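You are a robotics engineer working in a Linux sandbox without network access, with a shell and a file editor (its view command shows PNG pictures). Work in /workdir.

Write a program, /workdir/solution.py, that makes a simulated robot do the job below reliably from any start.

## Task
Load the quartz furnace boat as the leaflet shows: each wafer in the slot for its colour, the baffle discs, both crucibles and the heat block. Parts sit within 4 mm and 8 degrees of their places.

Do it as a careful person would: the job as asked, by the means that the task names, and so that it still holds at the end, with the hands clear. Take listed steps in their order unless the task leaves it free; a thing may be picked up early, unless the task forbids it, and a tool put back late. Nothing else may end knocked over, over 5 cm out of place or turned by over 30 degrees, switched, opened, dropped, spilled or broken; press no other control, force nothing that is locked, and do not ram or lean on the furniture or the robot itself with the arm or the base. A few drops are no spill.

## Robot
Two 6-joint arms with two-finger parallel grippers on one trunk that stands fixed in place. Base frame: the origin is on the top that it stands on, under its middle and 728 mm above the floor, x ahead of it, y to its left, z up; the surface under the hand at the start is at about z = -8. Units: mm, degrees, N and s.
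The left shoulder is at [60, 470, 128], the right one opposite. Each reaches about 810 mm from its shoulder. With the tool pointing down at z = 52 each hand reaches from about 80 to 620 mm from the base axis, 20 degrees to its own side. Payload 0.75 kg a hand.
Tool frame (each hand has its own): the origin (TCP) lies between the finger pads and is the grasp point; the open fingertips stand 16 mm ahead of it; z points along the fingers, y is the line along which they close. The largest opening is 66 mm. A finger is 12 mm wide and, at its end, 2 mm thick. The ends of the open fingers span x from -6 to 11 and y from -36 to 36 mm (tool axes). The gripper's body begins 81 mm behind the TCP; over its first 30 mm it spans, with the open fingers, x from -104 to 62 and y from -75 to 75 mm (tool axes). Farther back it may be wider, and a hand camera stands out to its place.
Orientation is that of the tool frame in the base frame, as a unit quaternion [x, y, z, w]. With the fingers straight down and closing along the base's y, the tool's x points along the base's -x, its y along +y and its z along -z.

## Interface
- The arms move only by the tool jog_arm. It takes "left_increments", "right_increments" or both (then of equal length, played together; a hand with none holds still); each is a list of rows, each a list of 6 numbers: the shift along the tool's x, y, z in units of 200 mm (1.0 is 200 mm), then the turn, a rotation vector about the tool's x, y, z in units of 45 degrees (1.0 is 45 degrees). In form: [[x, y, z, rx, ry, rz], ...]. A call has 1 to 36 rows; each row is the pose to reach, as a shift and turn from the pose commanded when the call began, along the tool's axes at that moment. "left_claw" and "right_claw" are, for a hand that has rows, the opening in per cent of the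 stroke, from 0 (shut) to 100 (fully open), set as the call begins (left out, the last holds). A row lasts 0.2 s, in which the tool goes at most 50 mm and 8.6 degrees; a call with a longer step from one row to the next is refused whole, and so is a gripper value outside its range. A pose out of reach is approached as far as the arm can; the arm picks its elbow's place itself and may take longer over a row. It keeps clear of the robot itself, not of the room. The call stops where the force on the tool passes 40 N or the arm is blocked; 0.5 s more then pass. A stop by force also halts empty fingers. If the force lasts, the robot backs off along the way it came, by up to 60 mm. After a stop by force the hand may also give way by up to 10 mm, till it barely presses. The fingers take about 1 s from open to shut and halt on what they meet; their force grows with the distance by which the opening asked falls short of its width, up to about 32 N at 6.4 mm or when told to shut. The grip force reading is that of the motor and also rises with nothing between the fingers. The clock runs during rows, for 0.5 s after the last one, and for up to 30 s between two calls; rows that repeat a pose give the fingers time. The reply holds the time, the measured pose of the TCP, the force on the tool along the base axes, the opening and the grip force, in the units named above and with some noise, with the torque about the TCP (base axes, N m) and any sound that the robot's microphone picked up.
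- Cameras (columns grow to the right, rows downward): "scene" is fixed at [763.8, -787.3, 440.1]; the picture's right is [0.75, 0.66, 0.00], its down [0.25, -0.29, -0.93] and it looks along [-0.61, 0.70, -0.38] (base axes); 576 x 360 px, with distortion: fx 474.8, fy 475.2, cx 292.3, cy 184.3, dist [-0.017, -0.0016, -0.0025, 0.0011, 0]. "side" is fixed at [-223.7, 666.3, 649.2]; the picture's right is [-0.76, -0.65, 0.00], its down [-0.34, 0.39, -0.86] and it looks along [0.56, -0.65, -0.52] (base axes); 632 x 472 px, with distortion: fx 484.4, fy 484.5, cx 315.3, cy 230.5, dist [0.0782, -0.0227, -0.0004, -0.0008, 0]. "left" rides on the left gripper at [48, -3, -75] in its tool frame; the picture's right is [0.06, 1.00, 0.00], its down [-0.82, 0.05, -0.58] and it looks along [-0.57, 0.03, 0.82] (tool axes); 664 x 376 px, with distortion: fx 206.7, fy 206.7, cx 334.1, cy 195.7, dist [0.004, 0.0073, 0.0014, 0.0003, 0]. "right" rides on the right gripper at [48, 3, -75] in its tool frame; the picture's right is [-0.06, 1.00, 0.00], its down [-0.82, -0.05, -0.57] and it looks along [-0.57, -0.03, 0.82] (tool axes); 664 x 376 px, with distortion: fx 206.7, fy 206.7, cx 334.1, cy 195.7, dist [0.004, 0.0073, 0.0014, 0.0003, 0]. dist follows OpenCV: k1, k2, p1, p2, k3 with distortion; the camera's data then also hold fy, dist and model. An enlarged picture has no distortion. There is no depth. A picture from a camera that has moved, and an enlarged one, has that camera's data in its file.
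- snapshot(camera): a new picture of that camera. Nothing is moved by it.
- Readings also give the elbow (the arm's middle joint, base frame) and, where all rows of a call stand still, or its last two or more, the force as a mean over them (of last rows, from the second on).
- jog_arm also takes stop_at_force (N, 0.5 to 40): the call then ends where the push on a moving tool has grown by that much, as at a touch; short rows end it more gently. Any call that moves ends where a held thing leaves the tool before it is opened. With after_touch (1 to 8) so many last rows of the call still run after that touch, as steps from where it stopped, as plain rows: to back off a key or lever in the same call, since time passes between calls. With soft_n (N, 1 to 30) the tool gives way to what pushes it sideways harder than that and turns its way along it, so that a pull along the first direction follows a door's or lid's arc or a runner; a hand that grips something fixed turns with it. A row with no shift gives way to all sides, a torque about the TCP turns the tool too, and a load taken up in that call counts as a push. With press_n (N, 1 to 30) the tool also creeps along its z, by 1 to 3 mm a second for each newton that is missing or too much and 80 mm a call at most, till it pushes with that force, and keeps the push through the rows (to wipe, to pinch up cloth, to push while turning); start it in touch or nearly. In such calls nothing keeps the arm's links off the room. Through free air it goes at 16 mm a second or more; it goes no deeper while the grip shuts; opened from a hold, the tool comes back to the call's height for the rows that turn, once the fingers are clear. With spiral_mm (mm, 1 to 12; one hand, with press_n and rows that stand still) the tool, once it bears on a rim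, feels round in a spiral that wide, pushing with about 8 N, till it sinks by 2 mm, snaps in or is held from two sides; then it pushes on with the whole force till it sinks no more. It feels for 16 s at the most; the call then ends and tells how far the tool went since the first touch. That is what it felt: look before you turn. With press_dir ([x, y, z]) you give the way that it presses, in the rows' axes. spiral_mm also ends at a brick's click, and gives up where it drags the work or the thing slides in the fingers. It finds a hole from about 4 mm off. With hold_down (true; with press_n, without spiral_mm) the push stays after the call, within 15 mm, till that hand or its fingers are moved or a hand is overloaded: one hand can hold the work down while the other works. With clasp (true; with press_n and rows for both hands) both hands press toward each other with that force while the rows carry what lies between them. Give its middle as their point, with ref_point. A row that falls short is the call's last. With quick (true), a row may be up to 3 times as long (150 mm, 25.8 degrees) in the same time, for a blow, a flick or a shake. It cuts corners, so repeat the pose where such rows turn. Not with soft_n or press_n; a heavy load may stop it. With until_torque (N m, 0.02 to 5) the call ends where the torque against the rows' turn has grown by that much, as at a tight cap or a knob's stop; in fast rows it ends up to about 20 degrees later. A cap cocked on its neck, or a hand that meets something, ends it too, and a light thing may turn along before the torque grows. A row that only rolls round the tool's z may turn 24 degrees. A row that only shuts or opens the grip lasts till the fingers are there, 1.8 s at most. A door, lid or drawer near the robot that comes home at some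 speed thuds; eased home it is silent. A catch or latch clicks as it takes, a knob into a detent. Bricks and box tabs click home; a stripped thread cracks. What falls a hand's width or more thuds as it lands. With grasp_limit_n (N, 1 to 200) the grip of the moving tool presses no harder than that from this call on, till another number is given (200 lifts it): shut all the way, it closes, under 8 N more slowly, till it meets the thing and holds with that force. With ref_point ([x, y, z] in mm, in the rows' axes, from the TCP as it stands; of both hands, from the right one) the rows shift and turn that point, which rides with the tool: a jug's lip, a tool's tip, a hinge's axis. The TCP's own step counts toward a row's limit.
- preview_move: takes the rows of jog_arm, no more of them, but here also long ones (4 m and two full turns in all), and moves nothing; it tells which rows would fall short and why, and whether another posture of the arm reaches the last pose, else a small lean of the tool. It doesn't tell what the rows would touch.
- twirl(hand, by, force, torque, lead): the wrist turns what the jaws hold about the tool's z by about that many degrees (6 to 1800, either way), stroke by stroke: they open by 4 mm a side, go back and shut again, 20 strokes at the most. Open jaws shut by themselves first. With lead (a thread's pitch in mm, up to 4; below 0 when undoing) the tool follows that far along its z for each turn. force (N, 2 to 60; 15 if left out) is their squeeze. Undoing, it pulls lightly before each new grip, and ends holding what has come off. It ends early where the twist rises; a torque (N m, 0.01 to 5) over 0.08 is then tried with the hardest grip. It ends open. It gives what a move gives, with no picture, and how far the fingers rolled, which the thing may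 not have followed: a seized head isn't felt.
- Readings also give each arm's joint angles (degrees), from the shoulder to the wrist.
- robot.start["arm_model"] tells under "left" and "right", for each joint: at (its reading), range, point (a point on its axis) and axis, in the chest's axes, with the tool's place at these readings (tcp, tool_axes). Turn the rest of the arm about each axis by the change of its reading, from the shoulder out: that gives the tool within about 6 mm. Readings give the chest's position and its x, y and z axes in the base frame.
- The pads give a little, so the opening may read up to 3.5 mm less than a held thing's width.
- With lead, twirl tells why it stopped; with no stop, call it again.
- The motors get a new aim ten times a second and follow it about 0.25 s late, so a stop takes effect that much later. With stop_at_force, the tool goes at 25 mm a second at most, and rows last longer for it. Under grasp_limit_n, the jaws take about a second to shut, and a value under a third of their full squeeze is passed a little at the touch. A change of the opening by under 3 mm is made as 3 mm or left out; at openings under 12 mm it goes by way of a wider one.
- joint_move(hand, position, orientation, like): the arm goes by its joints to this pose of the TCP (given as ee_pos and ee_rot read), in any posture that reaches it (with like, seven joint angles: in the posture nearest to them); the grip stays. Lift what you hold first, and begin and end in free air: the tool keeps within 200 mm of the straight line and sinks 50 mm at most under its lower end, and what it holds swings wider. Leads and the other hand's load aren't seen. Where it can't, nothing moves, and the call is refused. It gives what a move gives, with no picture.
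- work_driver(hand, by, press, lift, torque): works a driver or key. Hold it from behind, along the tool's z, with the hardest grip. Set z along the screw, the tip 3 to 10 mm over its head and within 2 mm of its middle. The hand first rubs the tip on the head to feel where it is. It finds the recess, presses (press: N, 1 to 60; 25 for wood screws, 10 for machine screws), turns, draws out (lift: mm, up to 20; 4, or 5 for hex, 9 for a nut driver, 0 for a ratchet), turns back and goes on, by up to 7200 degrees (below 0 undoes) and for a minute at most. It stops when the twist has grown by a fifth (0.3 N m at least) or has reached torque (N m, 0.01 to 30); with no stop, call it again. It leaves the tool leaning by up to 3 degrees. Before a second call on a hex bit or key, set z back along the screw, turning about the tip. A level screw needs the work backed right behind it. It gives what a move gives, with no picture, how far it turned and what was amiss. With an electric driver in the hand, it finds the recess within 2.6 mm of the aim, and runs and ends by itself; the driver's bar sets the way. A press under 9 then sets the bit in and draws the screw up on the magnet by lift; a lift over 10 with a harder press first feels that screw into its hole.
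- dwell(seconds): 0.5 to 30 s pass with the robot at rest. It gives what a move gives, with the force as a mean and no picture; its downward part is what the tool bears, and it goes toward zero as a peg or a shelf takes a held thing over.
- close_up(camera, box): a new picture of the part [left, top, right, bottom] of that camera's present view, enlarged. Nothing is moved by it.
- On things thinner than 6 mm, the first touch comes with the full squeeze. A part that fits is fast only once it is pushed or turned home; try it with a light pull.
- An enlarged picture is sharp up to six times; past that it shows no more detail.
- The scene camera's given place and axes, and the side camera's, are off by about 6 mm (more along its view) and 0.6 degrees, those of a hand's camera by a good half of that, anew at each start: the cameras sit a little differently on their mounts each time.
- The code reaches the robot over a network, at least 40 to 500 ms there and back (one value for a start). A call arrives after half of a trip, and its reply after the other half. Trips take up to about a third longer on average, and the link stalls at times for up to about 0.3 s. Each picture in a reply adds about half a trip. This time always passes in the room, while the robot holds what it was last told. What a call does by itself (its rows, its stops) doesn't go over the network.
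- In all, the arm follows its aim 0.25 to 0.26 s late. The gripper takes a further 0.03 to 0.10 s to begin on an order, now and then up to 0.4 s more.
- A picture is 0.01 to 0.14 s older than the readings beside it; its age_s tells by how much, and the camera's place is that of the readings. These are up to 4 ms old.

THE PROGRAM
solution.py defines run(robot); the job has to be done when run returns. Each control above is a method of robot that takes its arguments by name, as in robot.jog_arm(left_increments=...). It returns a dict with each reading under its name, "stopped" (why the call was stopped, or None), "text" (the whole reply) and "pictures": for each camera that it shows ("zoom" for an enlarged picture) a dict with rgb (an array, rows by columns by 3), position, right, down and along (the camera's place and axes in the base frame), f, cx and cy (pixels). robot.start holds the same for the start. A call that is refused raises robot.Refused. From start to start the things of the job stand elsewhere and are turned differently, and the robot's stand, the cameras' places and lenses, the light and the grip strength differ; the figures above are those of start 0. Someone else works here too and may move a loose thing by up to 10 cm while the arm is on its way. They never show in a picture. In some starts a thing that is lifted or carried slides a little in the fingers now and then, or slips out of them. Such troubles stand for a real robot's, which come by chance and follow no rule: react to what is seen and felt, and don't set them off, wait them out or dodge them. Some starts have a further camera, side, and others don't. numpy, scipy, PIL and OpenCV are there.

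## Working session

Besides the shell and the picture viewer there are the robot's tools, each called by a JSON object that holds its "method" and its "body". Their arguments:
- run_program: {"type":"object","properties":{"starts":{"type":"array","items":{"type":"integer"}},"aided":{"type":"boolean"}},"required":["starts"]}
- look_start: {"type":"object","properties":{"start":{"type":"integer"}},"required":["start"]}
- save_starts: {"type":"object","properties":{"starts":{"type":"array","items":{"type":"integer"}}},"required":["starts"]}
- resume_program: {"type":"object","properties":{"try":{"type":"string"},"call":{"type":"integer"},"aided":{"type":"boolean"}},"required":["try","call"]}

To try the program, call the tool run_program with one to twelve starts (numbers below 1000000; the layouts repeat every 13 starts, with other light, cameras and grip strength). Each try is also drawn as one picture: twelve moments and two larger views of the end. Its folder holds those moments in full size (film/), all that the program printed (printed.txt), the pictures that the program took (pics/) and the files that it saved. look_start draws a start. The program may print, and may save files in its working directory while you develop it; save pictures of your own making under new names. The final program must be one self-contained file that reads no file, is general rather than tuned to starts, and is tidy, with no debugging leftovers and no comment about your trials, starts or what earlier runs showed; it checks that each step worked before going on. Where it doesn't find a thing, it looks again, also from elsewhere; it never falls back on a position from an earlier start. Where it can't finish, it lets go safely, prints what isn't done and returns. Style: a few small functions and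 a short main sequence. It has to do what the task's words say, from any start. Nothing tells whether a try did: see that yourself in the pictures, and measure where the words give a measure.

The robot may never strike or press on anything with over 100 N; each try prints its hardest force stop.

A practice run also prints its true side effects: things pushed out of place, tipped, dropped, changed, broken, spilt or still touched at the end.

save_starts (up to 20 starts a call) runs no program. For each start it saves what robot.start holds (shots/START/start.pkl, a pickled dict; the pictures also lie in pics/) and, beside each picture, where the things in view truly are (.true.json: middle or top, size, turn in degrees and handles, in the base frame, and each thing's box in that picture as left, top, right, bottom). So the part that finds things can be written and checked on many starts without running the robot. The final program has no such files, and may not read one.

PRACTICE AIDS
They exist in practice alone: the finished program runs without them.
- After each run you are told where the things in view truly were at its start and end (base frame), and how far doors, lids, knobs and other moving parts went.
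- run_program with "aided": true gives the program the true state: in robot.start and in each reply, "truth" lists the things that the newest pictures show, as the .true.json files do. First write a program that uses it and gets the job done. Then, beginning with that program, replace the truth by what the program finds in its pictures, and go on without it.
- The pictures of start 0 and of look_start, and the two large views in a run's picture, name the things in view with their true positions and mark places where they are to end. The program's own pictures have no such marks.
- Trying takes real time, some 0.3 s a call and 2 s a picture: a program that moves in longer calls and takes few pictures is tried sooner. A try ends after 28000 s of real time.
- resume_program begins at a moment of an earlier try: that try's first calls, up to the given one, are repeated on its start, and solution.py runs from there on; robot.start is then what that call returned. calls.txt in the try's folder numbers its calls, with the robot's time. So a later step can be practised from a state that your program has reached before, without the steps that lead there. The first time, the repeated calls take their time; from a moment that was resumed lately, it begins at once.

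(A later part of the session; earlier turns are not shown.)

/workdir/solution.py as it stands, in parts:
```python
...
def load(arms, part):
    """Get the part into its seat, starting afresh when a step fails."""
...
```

{"method": "run_program", "body": {"starts": [70200,71501,72802,74103,75404,76705,78006,50058,65737,83210,84511,85812]}}

```text
start 70200: the program ran to its end; ended at 646 s after 394 calls; force stops 0; side effects: none; picture: runs/037_start70200/film.png
truly, at the start (base frame, mm): coated wafer middle [220.0, 155.0, 30.0], turned 2.0 degrees; dummy wafer middle [250.0, 156.0, 30.0], turned 2.0 degrees; baffle disc middle [280.0, 158.0, 30.0], turned 2.0 degrees; coated wafer middle [310.0, 159.0, 30.0], turned 2.0 degrees; coated wafer middle [340.0, 160.0, 30.0], turned 2.0 degrees; coated wafer middle [245.0, -454.0, 30.0], turned 2.0 degrees; coated wafer middle [274.0, -453.0, 30.0], turned 2.0 degrees; baffle disc middle [304.0, -452.0, 30.0], turned 2.0 degrees; coated wafer middle [334.0, -451.0, 30.0], turned 2.0 degrees; dummy wafer middle [364.0, -450.0, 30.0], turned 2.0 degrees; sulfur crucible middle [426.0, -138.0, 6.0], turned 95.0 degrees; oxide crucible middle [85.0, 117.0, 6.0], turned -79.0 degrees; heat block middle [214.0, -302.0, 19.0], turned 83.0 degrees; gun chimney middle [249.0, 567.0, 90.0], turned -88.0 degrees; ground shield middle [249.0, 567.0, 51.0], turned -88.0 degrees; magnetron leaflet middle [618.0, 581.0, 128.0], turned -88.0 degrees
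truly, at the end (base frame, mm): coated wafer middle [311.0, -238.0, 36.0], turned 92.0 degrees; dummy wafer middle [312.0, -260.0, 36.0], turned -88.0 degrees; baffle disc middle [305.0, -85.0, 36.0], turned -88.0 degrees; coated wafer middle [310.0, -217.0, 36.0], turned -88.0 degrees; coated wafer middle [309.0, -195.0, 36.0], turned -88.0 degrees; coated wafer middle [309.0, -173.0, 36.0], turned 92.0 degrees; coated wafer middle [307.0, -129.0, 36.0], turned -88.0 degrees; baffle disc middle [313.0, -282.0, 36.0], turned -88.0 degrees; coated wafer middle [308.0, -151.0, 36.0], turned -88.0 degrees; dummy wafer middle [306.0, -107.0, 36.0], turned -88.0 degrees; sulfur crucible middle [302.0, 19.0, 18.0], turned -88.0 degrees; oxide crucible middle [304.0, -36.0, 18.0], turned 92.0 degrees; heat block middle [314.0, -322.0, 32.0], turned -88.0 degrees; gun chimney middle [249.0, 567.0, 90.0], turned -88.0 degrees; ground shield middle [249.0, 567.0, 51.0], turned -88.0 degrees; quartz boat middle [308.0, -147.0, 18.0], turned -88.0 degrees

start 71501: the program ran to its end; ended at 590 s after 380 calls; force stops 0; side effects: none; picture: runs/037_start71501/film.png
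truly, at the start (base frame, mm): coated wafer middle [216.0, 108.0, 31.0], turned 0.0 degrees; dummy wafer middle [246.0, 108.0, 31.0], turned 0.0 degrees; baffle disc middle [276.0, 108.0, 31.0], turned 0.0 degrees; coated wafer middle [306.0, 108.0, 31.0], turned 0.0 degrees; coated wafer middle [336.0, 108.0, 31.0], turned 0.0 degrees; coated wafer middle [216.0, -502.0, 31.0], turned 0.0 degrees; coated wafer middle [246.0, -502.0, 31.0], turned 0.0 degrees; baffle disc middle [276.0, -502.0, 31.0], turned 0.0 degrees; coated wafer middle [306.0, -502.0, 31.0], turned 0.0 degrees; dummy wafer middle [336.0, -502.0, 31.0], turned 0.0 degrees; sulfur crucible middle [359.0, -197.0, 7.0], turned 2.0 degrees; oxide crucible middle [138.0, 17.0, 7.0], turned 45.0 degrees; heat block middle [490.0, -379.0, 19.0], turned -29.0 degrees; magnetron leaflet middle [630.0, 518.0, 128.0], turned -90.0 degrees; gun chimney middle [261.0, 518.0, 91.0], turned -90.0 degrees; ground shield middle [261.0, 518.0, 51.0], turned -90.0 degrees
truly, at the end (base frame, mm): coated wafer middle [291.0, -288.0, 37.0], turned 90.0 degrees; dummy wafer middle [291.0, -157.0, 37.0], turned 90.0 degrees; baffle disc middle [291.0, -135.0, 37.0], turned 90.0 degrees; coated wafer middle [291.0, -267.0, 37.0], turned 90.0 degrees; coated wafer middle [291.0, -245.0, 37.0], turned 90.0 degrees; coated wafer middle [291.0, -222.0, 36.0], turned -90.0 degrees; coated wafer middle [291.0, -178.0, 37.0], turned 90.0 degrees; baffle disc middle [291.0, -333.0, 37.0], turned 90.0 degrees; coated wafer middle [291.0, -201.0, 37.0], turned 90.0 degrees; dummy wafer middle [291.0, -311.0, 37.0], turned -90.0 degrees; sulfur crucible middle [292.0, -30.0, 19.0], turned 90.0 degrees; oxide crucible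 middle [292.0, -87.0, 19.0], turned 90.0 degrees; heat block middle [291.0, -372.0, 32.0], turned -90.0 degrees; gun chimney middle [261.0, 518.0, 91.0], turned -90.0 degrees; ground shield middle [261.0, 518.0, 51.0], turned -90.0 degrees; eroded target middle [251.0, 348.0, 24.0], turned -90.0 degrees

start 72802: the program ran to its end; ended at 633 s after 392 calls; force stops 0; side effects: none; picture: runs/037_start72802/film.png
truly, at the start (base frame, mm): coated wafer middle [196.0, 229.0, 27.0], turned 0.0 degrees; dummy wafer middle [226.0, 229.0, 27.0], turned 0.0 degrees; baffle disc middle [256.0, 229.0, 27.0], turned 0.0 degrees; coated wafer middle [286.0, 229.0, 27.0], turned 0.0 degrees; coated wafer middle [316.0, 229.0, 27.0], turned 0.0 degrees; coated wafer middle [196.0, -381.0, 27.0], turned 0.0 degrees; coated wafer middle [226.0, -381.0, 27.0], turned 0.0 degrees; baffle disc middle [256.0, -381.0, 27.0], turned 0.0 degrees; coated wafer middle [286.0, -381.0, 27.0], turned 0.0 degrees; dummy wafer middle [316.0, -381.0, 27.0], turned 0.0 degrees; sulfur crucible middle [410.0, 138.0, 3.0], turned -54.0 degrees; oxide crucible middle [63.0, -82.0, 3.0], turned 90.0 degrees; heat block middle [156.0, -54.0, 16.0], turned 78.0 degrees; furnace boat leaflet middle [538.0, -179.0, 125.0], turned -75.0 degrees; quartz boat middle [271.0, -76.0, 15.0], turned -90.0 degrees
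truly, at the end (base frame, mm): coated wafer middle [271.0, -168.0, 33.0], turned -90.0 degrees; dummy wafer middle [271.0, -190.0, 33.0], turned -90.0 degrees; baffle disc middle [271.0, -14.0, 33.0], turned -90.0 degrees; coated wafer middle [271.0, -146.0, 33.0], turned -90.0 degrees; coated wafer middle [271.0, -124.0, 33.0], turned -90.0 degrees; coated wafer middle [271.0, -102.0, 33.0], turned 90.0 degrees; coated wafer middle [271.0, -58.0, 33.0], turned -90.0 degrees; baffle disc middle [271.0, -212.0, 33.0], turned -90.0 degrees; coated wafer middle [271.0, -80.0, 33.0], turned -90.0 degrees; dummy wafer middle [271.0, -36.0, 33.0], turned -90.0 degrees; sulfur crucible middle [271.0, 90.0, 15.0], turned 90.0 degrees; oxide crucible middle [270.0, 34.0, 15.0], turned -90.0 degrees; heat block middle [271.0, -252.0, 28.0], turned 90.0 degrees; eroded target middle [230.0, 469.0, 20.0], turned -90.0 degrees; furnace boat leaflet middle [538.0, -179.0, 125.0], turned -75.0 degrees; magnetron leaflet middle [609.0, 639.0, 125.0], turned -90.0 degrees

start 74103: the program ran to its end; ended at 694 s after 400 calls; force stops 0; side effects: none; picture: runs/037_start74103/film.png
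truly, at the start (base frame, mm): coated wafer middle [233.0, 187.0, 30.0], turned -1.0 degrees; dummy wafer middle [263.0, 186.0, 30.0], turned -1.0 degrees; baffle disc middle [293.0, 186.0, 30.0], turned -1.0 degrees; coated wafer middle [323.0, 186.0, 30.0], turned -1.0 degrees; coated wafer middle [353.0, 185.0, 30.0], turned -1.0 degrees; coated wafer middle [226.0, -423.0, 30.0], turned -1.0 degrees; coated wafer middle [256.0, -424.0, 30.0], turned -1.0 degrees; baffle disc middle [286.0, -424.0, 30.0], turned -1.0 degrees; coated wafer middle [316.0, -424.0, 30.0], turned -1.0 degrees; dummy wafer middle [346.0, -425.0, 30.0], turned -1.0 degrees; sulfur crucible middle [410.0, 236.0, 6.0], turned 162.0 degrees; oxide crucible middle [206.0, -241.0, 6.0], turned 45.0 degrees; heat block middle [156.0, -154.0, 19.0], turned -32.0 degrees; gun chimney middle [282.0, 596.0, 90.0], turned -91.0 degrees; ground shield middle [282.0, 596.0, 51.0], turned -91.0 degrees; eroded target middle [270.0, 426.0, 23.0], turned -91.0 degrees
truly, at the end (base frame, mm): coated wafer middle [304.0, -211.0, 36.0], turned -90.0 degrees; dummy wafer middle [305.0, -79.0, 36.0], turned -91.0 degrees; baffle disc middle [305.0, -57.0, 36.0], turned 89.0 degrees; coated wafer middle [304.0, -189.0, 36.0], turned -91.0 degrees; coated wafer middle [304.0, -167.0, 36.0], turned -91.0 degrees; coated wafer middle [304.0, -145.0, 36.0], turned -91.0 degrees; coated wafer middle [305.0, -101.0, 36.0], turned -91.0 degrees; baffle disc middle [303.0, -255.0, 36.0], turned -91.0 degrees; coated wafer middle [305.0, -123.0, 36.0], turned 89.0 degrees; dummy wafer middle [303.0, -233.0, 36.0], turned -91.0 degrees; sulfur crucible middle [307.0, 47.0, 18.0], turned -91.0 degrees; oxide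 crucible middle [306.0, -8.0, 18.0], turned 89.0 degrees; heat block middle [303.0, -295.0, 31.0], turned -91.0 degrees; gun chimney middle [282.0, 596.0, 90.0], turned -91.0 degrees; eroded target middle [270.0, 426.0, 23.0], turned -91.0 degrees; ground shield middle [282.0, 596.0, 51.0], turned -91.0 degrees

start 75404: the program ran to its end; ended at 660 s after 412 calls; force stops 0; side effects: none; picture: runs/037_start75404/film.png
truly, at the start (base frame, mm): coated wafer middle [201.0, 220.0, 29.0], turned 7.0 degrees; dummy wafer middle [231.0, 223.0, 29.0], turned 7.0 degrees; baffle disc middle [260.0, 227.0, 29.0], turned 7.0 degrees; coated wafer middle [290.0, 231.0, 29.0], turned 7.0 degrees; coated wafer middle [320.0, 235.0, 29.0], turned 7.0 degrees; coated wafer middle [278.0, -386.0, 29.0], turned 7.0 degrees; coated wafer middle [308.0, -382.0, 29.0], turned 7.0 degrees; baffle disc middle [337.0, -378.0, 29.0], turned 7.0 degrees; coated wafer middle [367.0, -374.0, 29.0], turned 7.0 degrees; dummy wafer middle [397.0, -370.0, 29.0], turned 7.0 degrees; sulfur crucible middle [412.0, 190.0, 5.0], turned 117.0 degrees; oxide crucible middle [444.0, 49.0, 5.0], turned -86.0 degrees; heat block middle [477.0, -164.0, 17.0], turned 0.0 degrees; quartz boat middle [314.0, -74.0, 17.0], turned -83.0 degrees; furnace boat leaflet middle [659.0, -127.0, 127.0], turned -79.0 degrees
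truly, at the end (base frame, mm): coated wafer middle [326.0, -165.0, 35.0], turned -83.0 degrees; dummy wafer middle [328.0, -187.0, 35.0], turned -83.0 degrees; baffle disc middle [306.0, -12.0, 35.0], turned 97.0 degrees; coated wafer middle [323.0, -143.0, 35.0], turned -83.0 degrees; coated wafer middle [320.0, -121.0, 35.0], turned -83.0 degrees; coated wafer middle [317.0, -100.0, 35.0], turned -83.0 degrees; coated wafer middle [312.0, -56.0, 35.0], turned -83.0 degrees; baffle disc middle [331.0, -208.0, 35.0], turned -83.0 degrees; coated wafer middle [314.0, -77.0, 35.0], turned -83.0 degrees; dummy wafer middle [309.0, -34.0, 35.0], turned -83.0 degrees; sulfur crucible middle [294.0, 91.0, 17.0], turned 97.0 degrees; oxide crucible middle [301.0, 35.0, 17.0], turned -83.0 degrees; heat block middle [336.0, -248.0, 30.0], turned 97.0 degrees; eroded target middle [205.0, 462.0, 22.0], turned -83.0 degrees; magnetron leaflet middle [559.0, 679.0, 127.0], turned -83.0 degrees; quartz boat middle [314.0, -74.0, 17.0], turned -83.0 degrees
heat block: it is no longer where it was seen

start 76705: the program ran to its end; ended at 645 s after 407 calls; force stops 0; side effects: none; picture: runs/037_start76705/film.png
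truly, at the start (base frame, mm): coated wafer middle [232.0, 174.0, 33.0], turned 1.0 degrees; dummy wafer middle [262.0, 174.0, 33.0], turned 1.0 degrees; baffle disc middle [292.0, 175.0, 33.0], turned 1.0 degrees; coated wafer middle [322.0, 175.0, 33.0], turned 1.0 degrees; coated wafer middle [352.0, 176.0, 33.0], turned 1.0 degrees; coated wafer middle [242.0, -436.0, 33.0], turned 1.0 degrees; coated wafer middle [272.0, -436.0, 33.0], turned 1.0 degrees; baffle disc middle [302.0, -435.0, 33.0], turned 1.0 degrees; coated wafer middle [332.0, -435.0, 33.0], turned 1.0 degrees; dummy wafer middle [362.0, -434.0, 33.0], turned 1.0 degrees; sulfur crucible middle [383.0, -148.0, 9.0], turned -15.0 degrees; oxide crucible middle [368.0, 291.0, 9.0], turned 16.0 degrees; heat block middle [572.0, -351.0, 21.0], turned 53.0 degrees; quartz boat middle [312.0, -130.0, 21.0], turned -89.0 degrees; furnace boat leaflet middle [635.0, -34.0, 130.0], turned -80.0 degrees
truly, at the end (base frame, mm): coated wafer middle [314.0, -222.0, 39.0], turned -89.0 degrees; dummy wafer middle [311.0, -90.0, 39.0], turned -89.0 degrees; baffle disc middle [311.0, -68.0, 38.0], turned -89.0 degrees; coated wafer middle [313.0, -200.0, 39.0], turned -89.0 degrees; coated wafer middle [313.0, -178.0, 38.0], turned -89.0 degrees; coated wafer middle [313.0, -156.0, 39.0], turned 91.0 degrees; coated wafer middle [312.0, -113.0, 39.0], turned -89.0 degrees; baffle disc middle [314.0, -266.0, 39.0], turned 91.0 degrees; coated wafer middle [312.0, -134.0, 39.0], turned -89.0 degrees; dummy wafer middle [314.0, -244.0, 39.0], turned -89.0 degrees; sulfur crucible middle [309.0, 35.0, 21.0], turned 91.0 degrees; oxide crucible middle [310.0, -20.0, 21.0], turned 91.0 degrees; heat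 block middle [315.0, -304.0, 34.0], turned -89.0 degrees; eroded target middle [263.0, 414.0, 26.0], turned -89.0 degrees; quartz boat middle [312.0, -130.0, 21.0], turned -89.0 degrees; magnetron leaflet middle [639.0, 590.0, 130.0], turned -89.0 degrees

start 78006: the program ran to its end; ended at 637 s after 396 calls; force stops 0; side effects: none; picture: runs/037_start78006/film.png
truly, at the start (base frame, mm): coated wafer middle [220.0, 174.0, 28.0], turned 3.0 degrees; dummy wafer middle [250.0, 175.0, 28.0], turned 3.0 degrees; baffle disc middle [280.0, 176.0, 28.0], turned 3.0 degrees; coated wafer middle [310.0, 178.0, 28.0], turned 3.0 degrees; coated wafer middle [340.0, 179.0, 28.0], turned 3.0 degrees; coated wafer middle [249.0, -436.0, 28.0], turned 3.0 degrees; coated wafer middle [279.0, -434.0, 28.0], turned 3.0 degrees; baffle disc middle [309.0, -433.0, 28.0], turned 3.0 degrees; coated wafer middle [339.0, -431.0, 28.0], turned 3.0 degrees; dummy wafer middle [369.0, -430.0, 28.0], turned 3.0 degrees; sulfur crucible middle [375.0, -131.0, 4.0], turned -25.0 degrees; oxide crucible middle [98.0, -100.0, 4.0], turned 67.0 degrees; heat block middle [160.0, -182.0, 17.0], turned -63.0 degrees; gun chimney middle [246.0, 585.0, 88.0], turned -87.0 degrees; ground shield middle [246.0, 585.0, 48.0], turned -87.0 degrees; eroded target middle [244.0, 415.0, 21.0], turned -87.0 degrees
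truly, at the end (base frame, mm): coated wafer middle [314.0, -219.0, 34.0], turned -87.0 degrees; dummy wafer middle [315.0, -242.0, 34.0], turned -88.0 degrees; baffle disc middle [306.0, -65.0, 34.0], turned -87.0 degrees; coated wafer middle [313.0, -197.0, 34.0], turned -87.0 degrees; coated wafer middle [311.0, -154.0, 34.0], turned -88.0 degrees; coated wafer middle [312.0, -176.0, 34.0], turned 92.0 degrees; coated wafer middle [308.0, -110.0, 34.0], turned 93.0 degrees; baffle disc middle [316.0, -264.0, 34.0], turned 93.0 degrees; coated wafer middle [309.0, -131.0, 34.0], turned 92.0 degrees; dummy wafer middle [307.0, -88.0, 34.0], turned -88.0 degrees; sulfur crucible middle [301.0, 39.0, 16.0], turned -87.0 degrees; oxide crucible middle [304.0, -17.0, 16.0], turned 93.0 degrees; heat block middle [317.0, -302.0, 29.0], turned -87.0 degrees; eroded target middle [244.0, 415.0, 21.0], turned -87.0 degrees; magnetron leaflet middle [614.0, 603.0, 126.0], turned -87.0 degrees; quartz boat middle [309.0, -128.0, 16.0], turned -87.0 degrees

start 50058: the program ran to its end; ended at 738 s after 414 calls; force stops 0; side effects: none; picture: runs/037_start50058/film.png
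truly, at the start (base frame, mm): coated wafer middle [240.0, 206.0, 26.0], turned -3.0 degrees; dummy wafer middle [270.0, 205.0, 26.0], turned -3.0 degrees; baffle disc middle [300.0, 203.0, 26.0], turned -3.0 degrees; coated wafer middle [330.0, 202.0, 26.0], turned -3.0 degrees; coated wafer middle [360.0, 201.0, 26.0], turned -3.0 degrees; coated wafer middle [212.0, -403.0, 26.0], turned -3.0 degrees; coated wafer middle [242.0, -405.0, 26.0], turned -3.0 degrees; baffle disc middle [272.0, -406.0, 26.0], turned -3.0 degrees; coated wafer middle [302.0, -407.0, 26.0], turned -3.0 degrees; dummy wafer middle [332.0, -409.0, 26.0], turned -3.0 degrees; sulfur crucible middle [376.0, -135.0, 2.0], turned -125.0 degrees; oxide crucible middle [211.0, -189.0, 2.0], turned -93.0 degrees; heat block middle [447.0, -492.0, 15.0], turned -102.0 degrees; gun chimney middle [304.0, 614.0, 86.0], turned -93.0 degrees; eroded target middle [286.0, 444.0, 19.0], turned -93.0 degrees; ground shield middle [304.0, 614.0, 47.0], turned -93.0 degrees
truly, at the end (base frame, mm): coated wafer middle [297.0, -194.0, 32.0], turned -93.0 degrees; dummy wafer middle [303.0, -62.0, 32.0], turned -92.0 degrees; baffle disc middle [304.0, -40.0, 32.0], turned -93.0 degrees; coated wafer middle [298.0, -172.0, 32.0], turned -93.0 degrees; coated wafer middle [299.0, -150.0, 32.0], turned -93.0 degrees; coated wafer middle [300.0, -128.0, 32.0], turned 87.0 degrees; coated wafer middle [302.0, -84.0, 32.0], turned -93.0 degrees; baffle disc middle [295.0, -238.0, 32.0], turned -93.0 degrees; coated wafer middle [301.0, -106.0, 32.0], turned 87.0 degrees; dummy wafer middle [296.0, -216.0, 32.0], turned -93.0 degrees; sulfur crucible middle [309.0, 63.0, 14.0], turned 88.0 degrees;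 oxide crucible middle [306.0, 7.0, 14.0], turned -93.0 degrees; heat block middle [293.0, -278.0, 27.0], turned -93.0 degrees; gun chimney middle [304.0, 614.0, 86.0], turned -93.0 degrees; eroded target middle [286.0, 444.0, 19.0], turned -93.0 degrees; ground shield middle [304.0, 614.0, 47.0], turned -93.0 degrees

start 65737: the program ran to its end; ended at 615 s after 382 calls; force stops 0; side effects: none; picture: runs/037_start65737/film.png
truly, at the start (base frame, mm): coated wafer middle [172.0, -17.0, 35.0], turned -4.0 degrees; dummy wafer middle [202.0, -19.0, 35.0], turned -4.0 degrees; baffle disc middle [232.0, -21.0, 35.0], turned -4.0 degrees; coated wafer middle [262.0, -23.0, 35.0], turned -4.0 degrees; coated wafer middle [292.0, -25.0, 35.0], turned -4.0 degrees; coated wafer middle [133.0, -626.0, 35.0], turned -4.0 degrees; coated wafer middle [163.0, -628.0, 35.0], turned -4.0 degrees; baffle disc middle [192.0, -630.0, 35.0], turned -4.0 degrees; coated wafer middle [222.0, -632.0, 35.0], turned -4.0 degrees; dummy wafer middle [252.0, -634.0, 35.0], turned -4.0 degrees; sulfur crucible middle [95.0, -313.0, 11.0], turned 109.0 degrees; oxide crucible middle [291.0, -399.0, 11.0], turned 133.0 degrees; heat block middle [335.0, -484.0, 23.0], turned -119.0 degrees; gun chimney middle [243.0, 389.0, 95.0], turned -94.0 degrees; ground shield middle [243.0, 389.0, 55.0], turned -94.0 degrees; scrap tray middle [295.0, 571.0, 12.0], turned -94.0 degrees
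truly, at the end (base frame, mm): coated wafer middle [227.0, -330.0, 41.0], turned -94.0 degrees; dummy wafer middle [230.0, -286.0, 41.0], turned -94.0 degrees; baffle disc middle [231.0, -264.0, 41.0], turned 86.0 degrees; coated wafer middle [228.0, -308.0, 41.0], turned -94.0 degrees; coated wafer middle [225.0, -352.0, 41.0], turned 87.0 degrees; coated wafer middle [224.0, -374.0, 41.0], turned 86.0 degrees; coated wafer middle [223.0, -396.0, 41.0], turned 86.0 degrees; baffle disc middle [218.0, -462.0, 41.0], turned 86.0 degrees; coated wafer middle [221.0, -418.0, 41.0], turned -93.0 degrees; dummy wafer middle [220.0, -440.0, 41.0], turned 86.0 degrees; sulfur crucible middle [238.0, -160.0, 23.0], turned 86.0 degrees; oxide crucible middle [235.0, -216.0, 23.0], turned -94.0 degrees; heat block middle [216.0, -502.0, 36.0], turned 86.0 degrees; gun chimney middle [243.0, 389.0, 95.0], turned -94.0 degrees; ground shield middle [243.0, 389.0, 55.0], turned -94.0 degrees; scrap tray middle [295.0, 571.0, 12.0], turned -94.0 degrees

start 83210: the program ran to its end; ended at 716 s after 406 calls; force stops 0; side effects: none; picture: runs/037_start83210/film.png
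truly, at the start (base frame, mm): coated wafer middle [219.0, 115.0, 33.0], turned 3.0 degrees; dummy wafer middle [249.0, 117.0, 33.0], turned 3.0 degrees; baffle disc middle [279.0, 119.0, 33.0], turned 3.0 degrees; coated wafer middle [309.0, 120.0, 33.0], turned 3.0 degrees; coated wafer middle [339.0, 122.0, 33.0], turned 3.0 degrees; coated wafer middle [252.0, -494.0, 33.0], turned 3.0 degrees; coated wafer middle [282.0, -492.0, 33.0], turned 3.0 degrees; baffle disc middle [312.0, -491.0, 33.0], turned 3.0 degrees; coated wafer middle [342.0, -489.0, 33.0], turned 3.0 degrees; dummy wafer middle [372.0, -487.0, 33.0], turned 3.0 degrees; sulfur crucible middle [154.0, 61.0, 9.0], turned 41.0 degrees; oxide crucible middle [441.0, 201.0, 9.0], turned 41.0 degrees; heat block middle [466.0, -194.0, 21.0], turned -66.0 degrees; gun chimney middle [242.0, 527.0, 93.0], turned -87.0 degrees; ground shield middle [242.0, 527.0, 53.0], turned -87.0 degrees; magnetron leaflet middle [611.0, 547.0, 131.0], turned -87.0 degrees
truly, at the end (base frame, mm): coated wafer middle [315.0, -278.0, 39.0], turned 93.0 degrees; dummy wafer middle [309.0, -145.0, 39.0], turned -87.0 degrees; baffle disc middle [307.0, -124.0, 39.0], turned 93.0 degrees; coated wafer middle [314.0, -256.0, 39.0], turned 93.0 degrees; coated wafer middle [313.0, -234.0, 39.0], turned 93.0 degrees; coated wafer middle [312.0, -212.0, 39.0], turned -87.0 degrees; coated wafer middle [310.0, -168.0, 39.0], turned 93.0 degrees; baffle disc middle [318.0, -322.0, 39.0], turned 93.0 degrees; coated wafer middle [311.0, -189.0, 39.0], turned -87.0 degrees; dummy wafer middle [317.0, -300.0, 39.0], turned -87.0 degrees; sulfur crucible middle [302.0, -19.0, 21.0], turned 93.0 degrees; oxide crucible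 middle [305.0, -76.0, 21.0], turned -87.0 degrees; heat block middle [320.0, -361.0, 34.0], turned 93.0 degrees; gun chimney middle [242.0, 527.0, 93.0], turned -87.0 degrees; ground shield middle [242.0, 527.0, 53.0], turned -87.0 degrees; eroded target middle [241.0, 357.0, 26.0], turned -87.0 degrees

start 84511: the program ran to its end; ended at 802 s after 495 calls; force stops 0; side effects: none; picture: runs/037_start84511/film.png
truly, at the start (base frame, mm): coated wafer middle [240.0, 210.0, 30.0], turned 2.0 degrees; dummy wafer middle [270.0, 211.0, 30.0], turned 2.0 degrees; baffle disc middle [300.0, 213.0, 30.0], turned 2.0 degrees; coated wafer middle [330.0, 214.0, 30.0], turned 2.0 degrees; coated wafer middle [360.0, 215.0, 30.0], turned 2.0 degrees; coated wafer middle [266.0, -399.0, 30.0], turned 2.0 degrees; coated wafer middle [296.0, -398.0, 30.0], turned 2.0 degrees; baffle disc middle [326.0, -397.0, 30.0], turned 2.0 degrees; coated wafer middle [356.0, -395.0, 30.0], turned 2.0 degrees; dummy wafer middle [386.0, -394.0, 30.0], turned 2.0 degrees; sulfur crucible middle [447.0, -159.0, 6.0], turned -47.0 degrees; oxide crucible middle [181.0, -240.0, 6.0], turned 125.0 degrees; heat block middle [433.0, -73.0, 19.0], turned 169.0 degrees; quartz boat middle [328.0, -91.0, 18.0], turned -88.0 degrees; furnace boat leaflet middle [624.0, -82.0, 128.0], turned -80.0 degrees; eroded target middle [265.0, 451.0, 23.0], turned -88.0 degrees
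truly, at the end (base frame, mm): coated wafer middle [332.0, -183.0, 36.0], turned -88.0 degrees; dummy wafer middle [326.0, -51.0, 36.0], turned 92.0 degrees; baffle disc middle [325.0, -30.0, 36.0], turned 93.0 degrees; coated wafer middle [331.0, -161.0, 36.0], turned -88.0 degrees; coated wafer middle [329.0, -118.0, 36.0], turned -88.0 degrees; coated wafer middle [330.0, -139.0, 36.0], turned -88.0 degrees; coated wafer middle [327.0, -74.0, 36.0], turned -88.0 degrees; baffle disc middle [334.0, -227.0, 36.0], turned 92.0 degrees; coated wafer middle [328.0, -96.0, 36.0], turned 92.0 degrees; dummy wafer middle [333.0, -205.0, 36.0], turned -88.0 degrees; sulfur crucible middle [321.0, 74.0, 18.0], turned 93.0 degrees; oxide crucible middle [324.0, 18.0, 18.0], turned 92.0 degrees; heat block middle [336.0, -266.0, 31.0], turned 92.0 degrees; eroded target middle [265.0, 451.0, 23.0], turned -88.0 degrees; ground shield middle [268.0, 622.0, 51.0], turned -88.0 degrees; quartz boat middle [328.0, -91.0, 18.0], turned -88.0 degrees
oxide crucible: the right arm stopped in row 9 (right hand): the held thing left the tool; the commanded pose is now the measured one
oxide crucible: it is not in the fingers

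start 85812: the program ran to its end; ended at 744 s after 409 calls; force stops 0; side effects: none; picture: runs/037_start85812/film.png
truly, at the start (base frame, mm): coated wafer middle [254.0, 187.0, 28.0], turned 1.0 degrees; dummy wafer middle [284.0, 187.0, 28.0], turned 1.0 degrees; baffle disc middle [314.0, 188.0, 28.0], turned 1.0 degrees; coated wafer middle [344.0, 188.0, 28.0], turned 1.0 degrees; coated wafer middle [374.0, 189.0, 28.0], turned 1.0 degrees; coated wafer middle [266.0, -423.0, 28.0], turned 1.0 degrees; coated wafer middle [296.0, -423.0, 28.0], turned 1.0 degrees; baffle disc middle [326.0, -422.0, 28.0], turned 1.0 degrees; coated wafer middle [356.0, -421.0, 28.0], turned 1.0 degrees; dummy wafer middle [386.0, -421.0, 28.0], turned 1.0 degrees; sulfur crucible middle [447.0, 23.0, 4.0], turned 35.0 degrees; oxide crucible middle [212.0, -172.0, 4.0], turned 53.0 degrees; heat block middle [499.0, -417.0, 16.0], turned 72.0 degrees; quartz boat middle [335.0, -117.0, 16.0], turned -89.0 degrees; furnace boat leaflet middle [668.0, -145.0, 126.0], turned -94.0 degrees
truly, at the end (base frame, mm): coated wafer middle [335.0, -121.0, 34.0], turned -89.0 degrees; dummy wafer middle [334.0, -77.0, 34.0], turned -89.0 degrees; baffle disc middle [334.0, -55.0, 34.0], turned -89.0 degrees; coated wafer middle [337.0, -186.0, 34.0], turned -89.0 degrees; coated wafer middle [336.0, -165.0, 34.0], turned -89.0 degrees; coated wafer middle [336.0, -143.0, 34.0], turned -89.0 degrees; coated wafer middle [335.0, -99.0, 34.0], turned -89.0 degrees; baffle disc middle [338.0, -252.0, 34.0], turned -89.0 degrees; coated wafer middle [337.0, -209.0, 34.0], turned 90.0 degrees; dummy wafer middle [337.0, -231.0, 34.0], turned -89.0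 degrees; sulfur crucible middle [333.0, 50.0, 16.0], turned 91.0 degrees; oxide crucible middle [333.0, -6.0, 16.0], turned 91.0 degrees; heat block middle [339.0, -293.0, 29.0], turned -89.0 degrees; eroded target middle [285.0, 427.0, 21.0], turned -89.0 degrees; quartz boat middle [335.0, -117.0, 16.0], turned -89.0 degrees; magnetron leaflet middle [660.0, 605.0, 126.0], turned -89.0 degrees
```

```bash
cd /workdir && cat > dev/n8.py <<'E'
import numpy as np,pickle
S=pickle.load(open('/workdir/dev/starts.pkl','rb'))
# start: (rack disc z at start, end x y z yaw of the 13 parts in the reply's order)
D={70200:(30,"311 -238 36 92 312 -260 36 -88 305 -85 36 -88 310 -217 36 -88 309 -195 36 -88 309 -173 36 92 307 -129 36 -88 313 -282 36 -88 308 -151 36 -88 306 -107 36 -88 302 19 18 -88 304 -36 18 92 314 -322 32 -88"),
71501:(31,"291 -288 37 90 291 -157 37 90 291 -135 37 90 291 -267 37 90 291 -245 37 90 291 -222 36 -90 291 -178 37 90 291 -333 37 90 291 -201 37 90 291 -311 37 -90 292 -30 19 90 292 -87 19 90 291 -372 32 -90"),
72802:(27,"271 -168 33 -90 271 -190 33 -90 271 -14 33 -90 271 -146 33 -90 271 -124 33 -90 271 -102 33 90 271 -58 33 -90 271 -212 33 -90 271 -80 33 -90 271 -36 33 -90 271 90 15 90 270 34 15 -90 271 -252 28 90"),
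74103:(30,"304 -211 36 -90 305 -79 36 -91 305 -57 36 89 304 -189 36 -91 304 -167 36 -91 304 -145 36 -91 305 -101 36 -91 303 -255 36 -91 305 -123 36 89 303 -233 36 -91 307 47 18 -91 306 -8 18 89 303 -295 31 -91"),
75404:(29,"326 -165 35 -83 328 -187 35 -83 306 -12 35 97 323 -143 35 -83 320 -121 35 -83 317 -100 35 -83 312 -56 35 -83 331 -208 35 -83 314 -77 35 -83 309 -34 35 -83 294 91 17 97 301 35 17 -83 336 -248 30 97"),
76705:(33,"314 -222 39 -89 311 -90 39 -89 311 -68 38 -89 313 -200 39 -89 313 -178 38 -89 313 -156 39 91 312 -113 39 -89 314 -266 39 91 312 -134 39 -89 314 -244 39 -89 309 35 21 91 310 -20 21 91 315 -304 34 -89"),
78006:(28,"314 -219 34 -87 315 -242 34 -88 306 -65 34 -87 313 -197 34 -87 311 -154 34 -88 312 -176 34 92 308 -110 34 93 316 -264 34 93 309 -131 34 92 307 -88 34 -88 301 39 16 -87 304 -17 16 93 317 -302 29 -87"),
50058:(26,"297 -194 32 -93 303 -62 32 -92 304 -40 32 -93 298 -172 32 -93 299 -150 32 -93 300 -128 32 87 302 -84 32 -93 295 -238 32 -93 301 -106 32 87 296 -216 32 -93 309 63 14 88 306 7 14 -93 293 -278 27 -93"),
65737:(35,"227 -330 41 -94 230 -286 41 -94 231 -264 41 86 228 -308 41 -94 225 -352 41 87 224 -374 41 86 223 -396 41 86 218 -462 41 86 221 -418 41 -93 220 -440 41 86 238 -160 23 86 235 -216 23 -94 216 -502 36 86"),
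83210:(33,"315 -278 39 93 309 -145 39 -87 307 -124 39 93 314 -256 39 93 313 -234 39 93 312 -212 39 -87 310 -168 39 93 318 -322 39 93 311 -189 39 -87 317 -300 39 -87 302 -19 21 93 305 -76 21 -87 320 -361 34 93"),
84511:(30,"332 -183 36 -88 326 -51 36 92 325 -30 36 93 331 -161 36 -88 329 -118 36 -88 330 -139 36 -88 327 -74 36 -88 334 -227 36 92 328 -96 36 92 333 -205 36 -88 321 74 18 93 324 18 18 92 336 -266 31 92"),
85812:(28,"335 -121 34 -89 334 -77 34 -89 334 -55 34 -89 337 -186 34 -89 336 -165 34 -89 336 -143 34 -89 335 -99 34 -89 338 -252 34 -89 337 -209 34 90 337 -231 34 -89 333 50 16 91 333 -6 16 91 339 -293 29 -89")}
kinds='purple dummy baffle blue gold gold blue baffle purple dummy sulfur oxide block'.split()
slots='baffle dummy purple blue gold gold purple blue dummy baffle'.split()
P=[(k,(0,-136+22*j,41)) for j,k in enumerate(slots)]+[('oxide',(0,110,23)),('sulfur',(0,166,23)),('block',(0,-175.5,36.3))]
for s,(z,t) in D.items():
    x,y,_,yaw=S[s if s in S else s%13]['boat']; A=np.array(t.split(),float).reshape(13,4)
    c,n=np.cos(np.radians(yaw)),np.sin(np.radians(yaw)); L=np.c_[(A[:,:2]-(x,y))@np.array([[c,-n],[n,c]]),A[:,2]-z+35.1]
    E=[min((np.linalg.norm(l-p),i) for i,(kk,p) in enumerate(P) if kk==k) for l,k in zip(L,kinds)]
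    print(s,'places filled',len({i for _,i in E}),'worst mm %.1f'%max(E)[0],'worst deg %.1f'%abs((A[:,3]-yaw)%180-90).max())
E
python3 dev/n8.py; python3 - <<'E'
import cv2,glob,numpy as np
ims=[]
for d in sorted(glob.glob('/workdir/runs/037_*')):
    f=sorted(glob.glob(d+'/film/*.png')+glob.glob(d+'/film/*.jpg'))
    im=cv2.resize(cv2.imread(f[11] if len(f)>11 else f[-1]),(576,360)); cv2.putText(im,d[-5:],(4,20),0,.7,(0,255,255),2); ims.append(im)
print(f)
cv2.imwrite('/workdir/dev/w4.png',np.vstack([np.hstack(ims[i:i+3]) for i in range(0,12,3)]))
E
md5sum solution.py runs/037_start85812/solution.py
```

```text
70200 places filled 13 worst mm 1.7 worst deg 0.3
71501 places filled 13 worst mm 1.5 worst deg 0.0
72802 places filled 13 worst mm 0.9 worst deg 0.0
74103 places filled 13 worst mm 1.2 worst deg 0.7
75404 places filled 13 worst mm 1.7 worst deg 0.3
76705 places filled 13 worst mm 1.3 worst deg 0.1
78006 places filled 13 worst mm 1.3 worst deg 0.7
50058 places filled 13 worst mm 0.8 worst deg 0.6
65737 places filled 13 worst mm 1.2 worst deg 0.8
83210 places filled 13 worst mm 1.1 worst deg 0.1
84511 places filled 13 worst mm 1.0 worst deg 0.6
85812 places filled 13 worst mm 1.6 worst deg 1.1
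['/workdir/runs/037_start85812/film/00_0s.png', '/workdir/runs/037_start85812/film/01_31s.png', '/workdir/runs/037_start85812/film/02_66s.png', '/workdir/runs/037_start85812/film/03_107s.png', '/workdir/runs/037_start85812/film/04_143s.png', '/workdir/runs/037_start85812/film/05_181s.png', '/workdir/runs/037_start85812/film/06_226s.png', '/workdir/runs/037_start85812/film/07_286s.png', '/workdir/runs/037_start85812/film/08_357s.png', '/workdir/runs/037_start85812/film/09_497s.png', '/workdir/runs/037_start85812/film/10_619s.png', '/workdir/runs/037_start85812/film/11_744s.png']
37ed6f9822da926e8a7976d10b6b8a87  solution.py
37ed6f9822da926e8a7976d10b6b8a87  runs/037_start85812/solution.py
```

View /workdir/dev/w4.png

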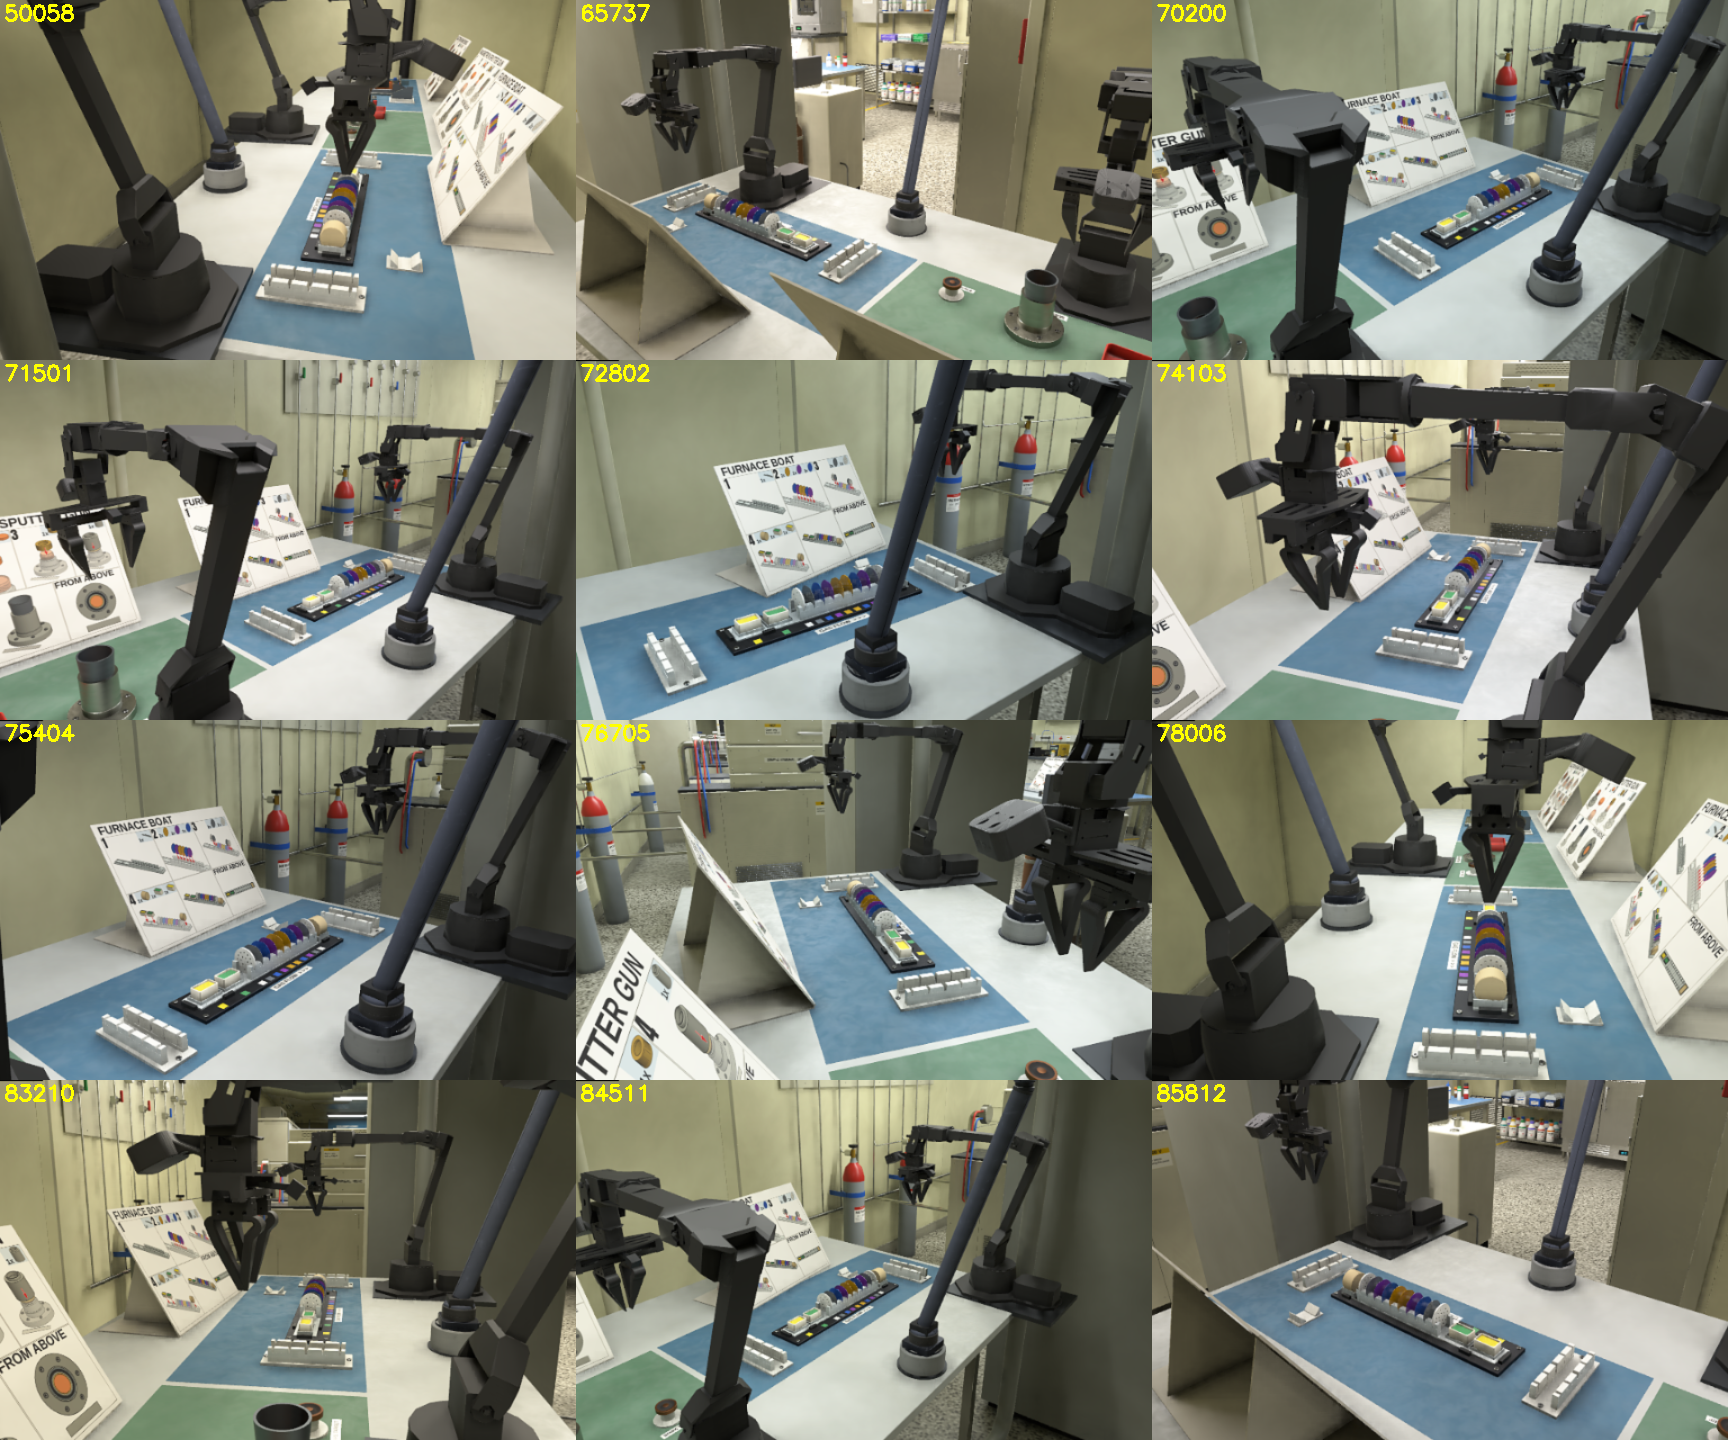

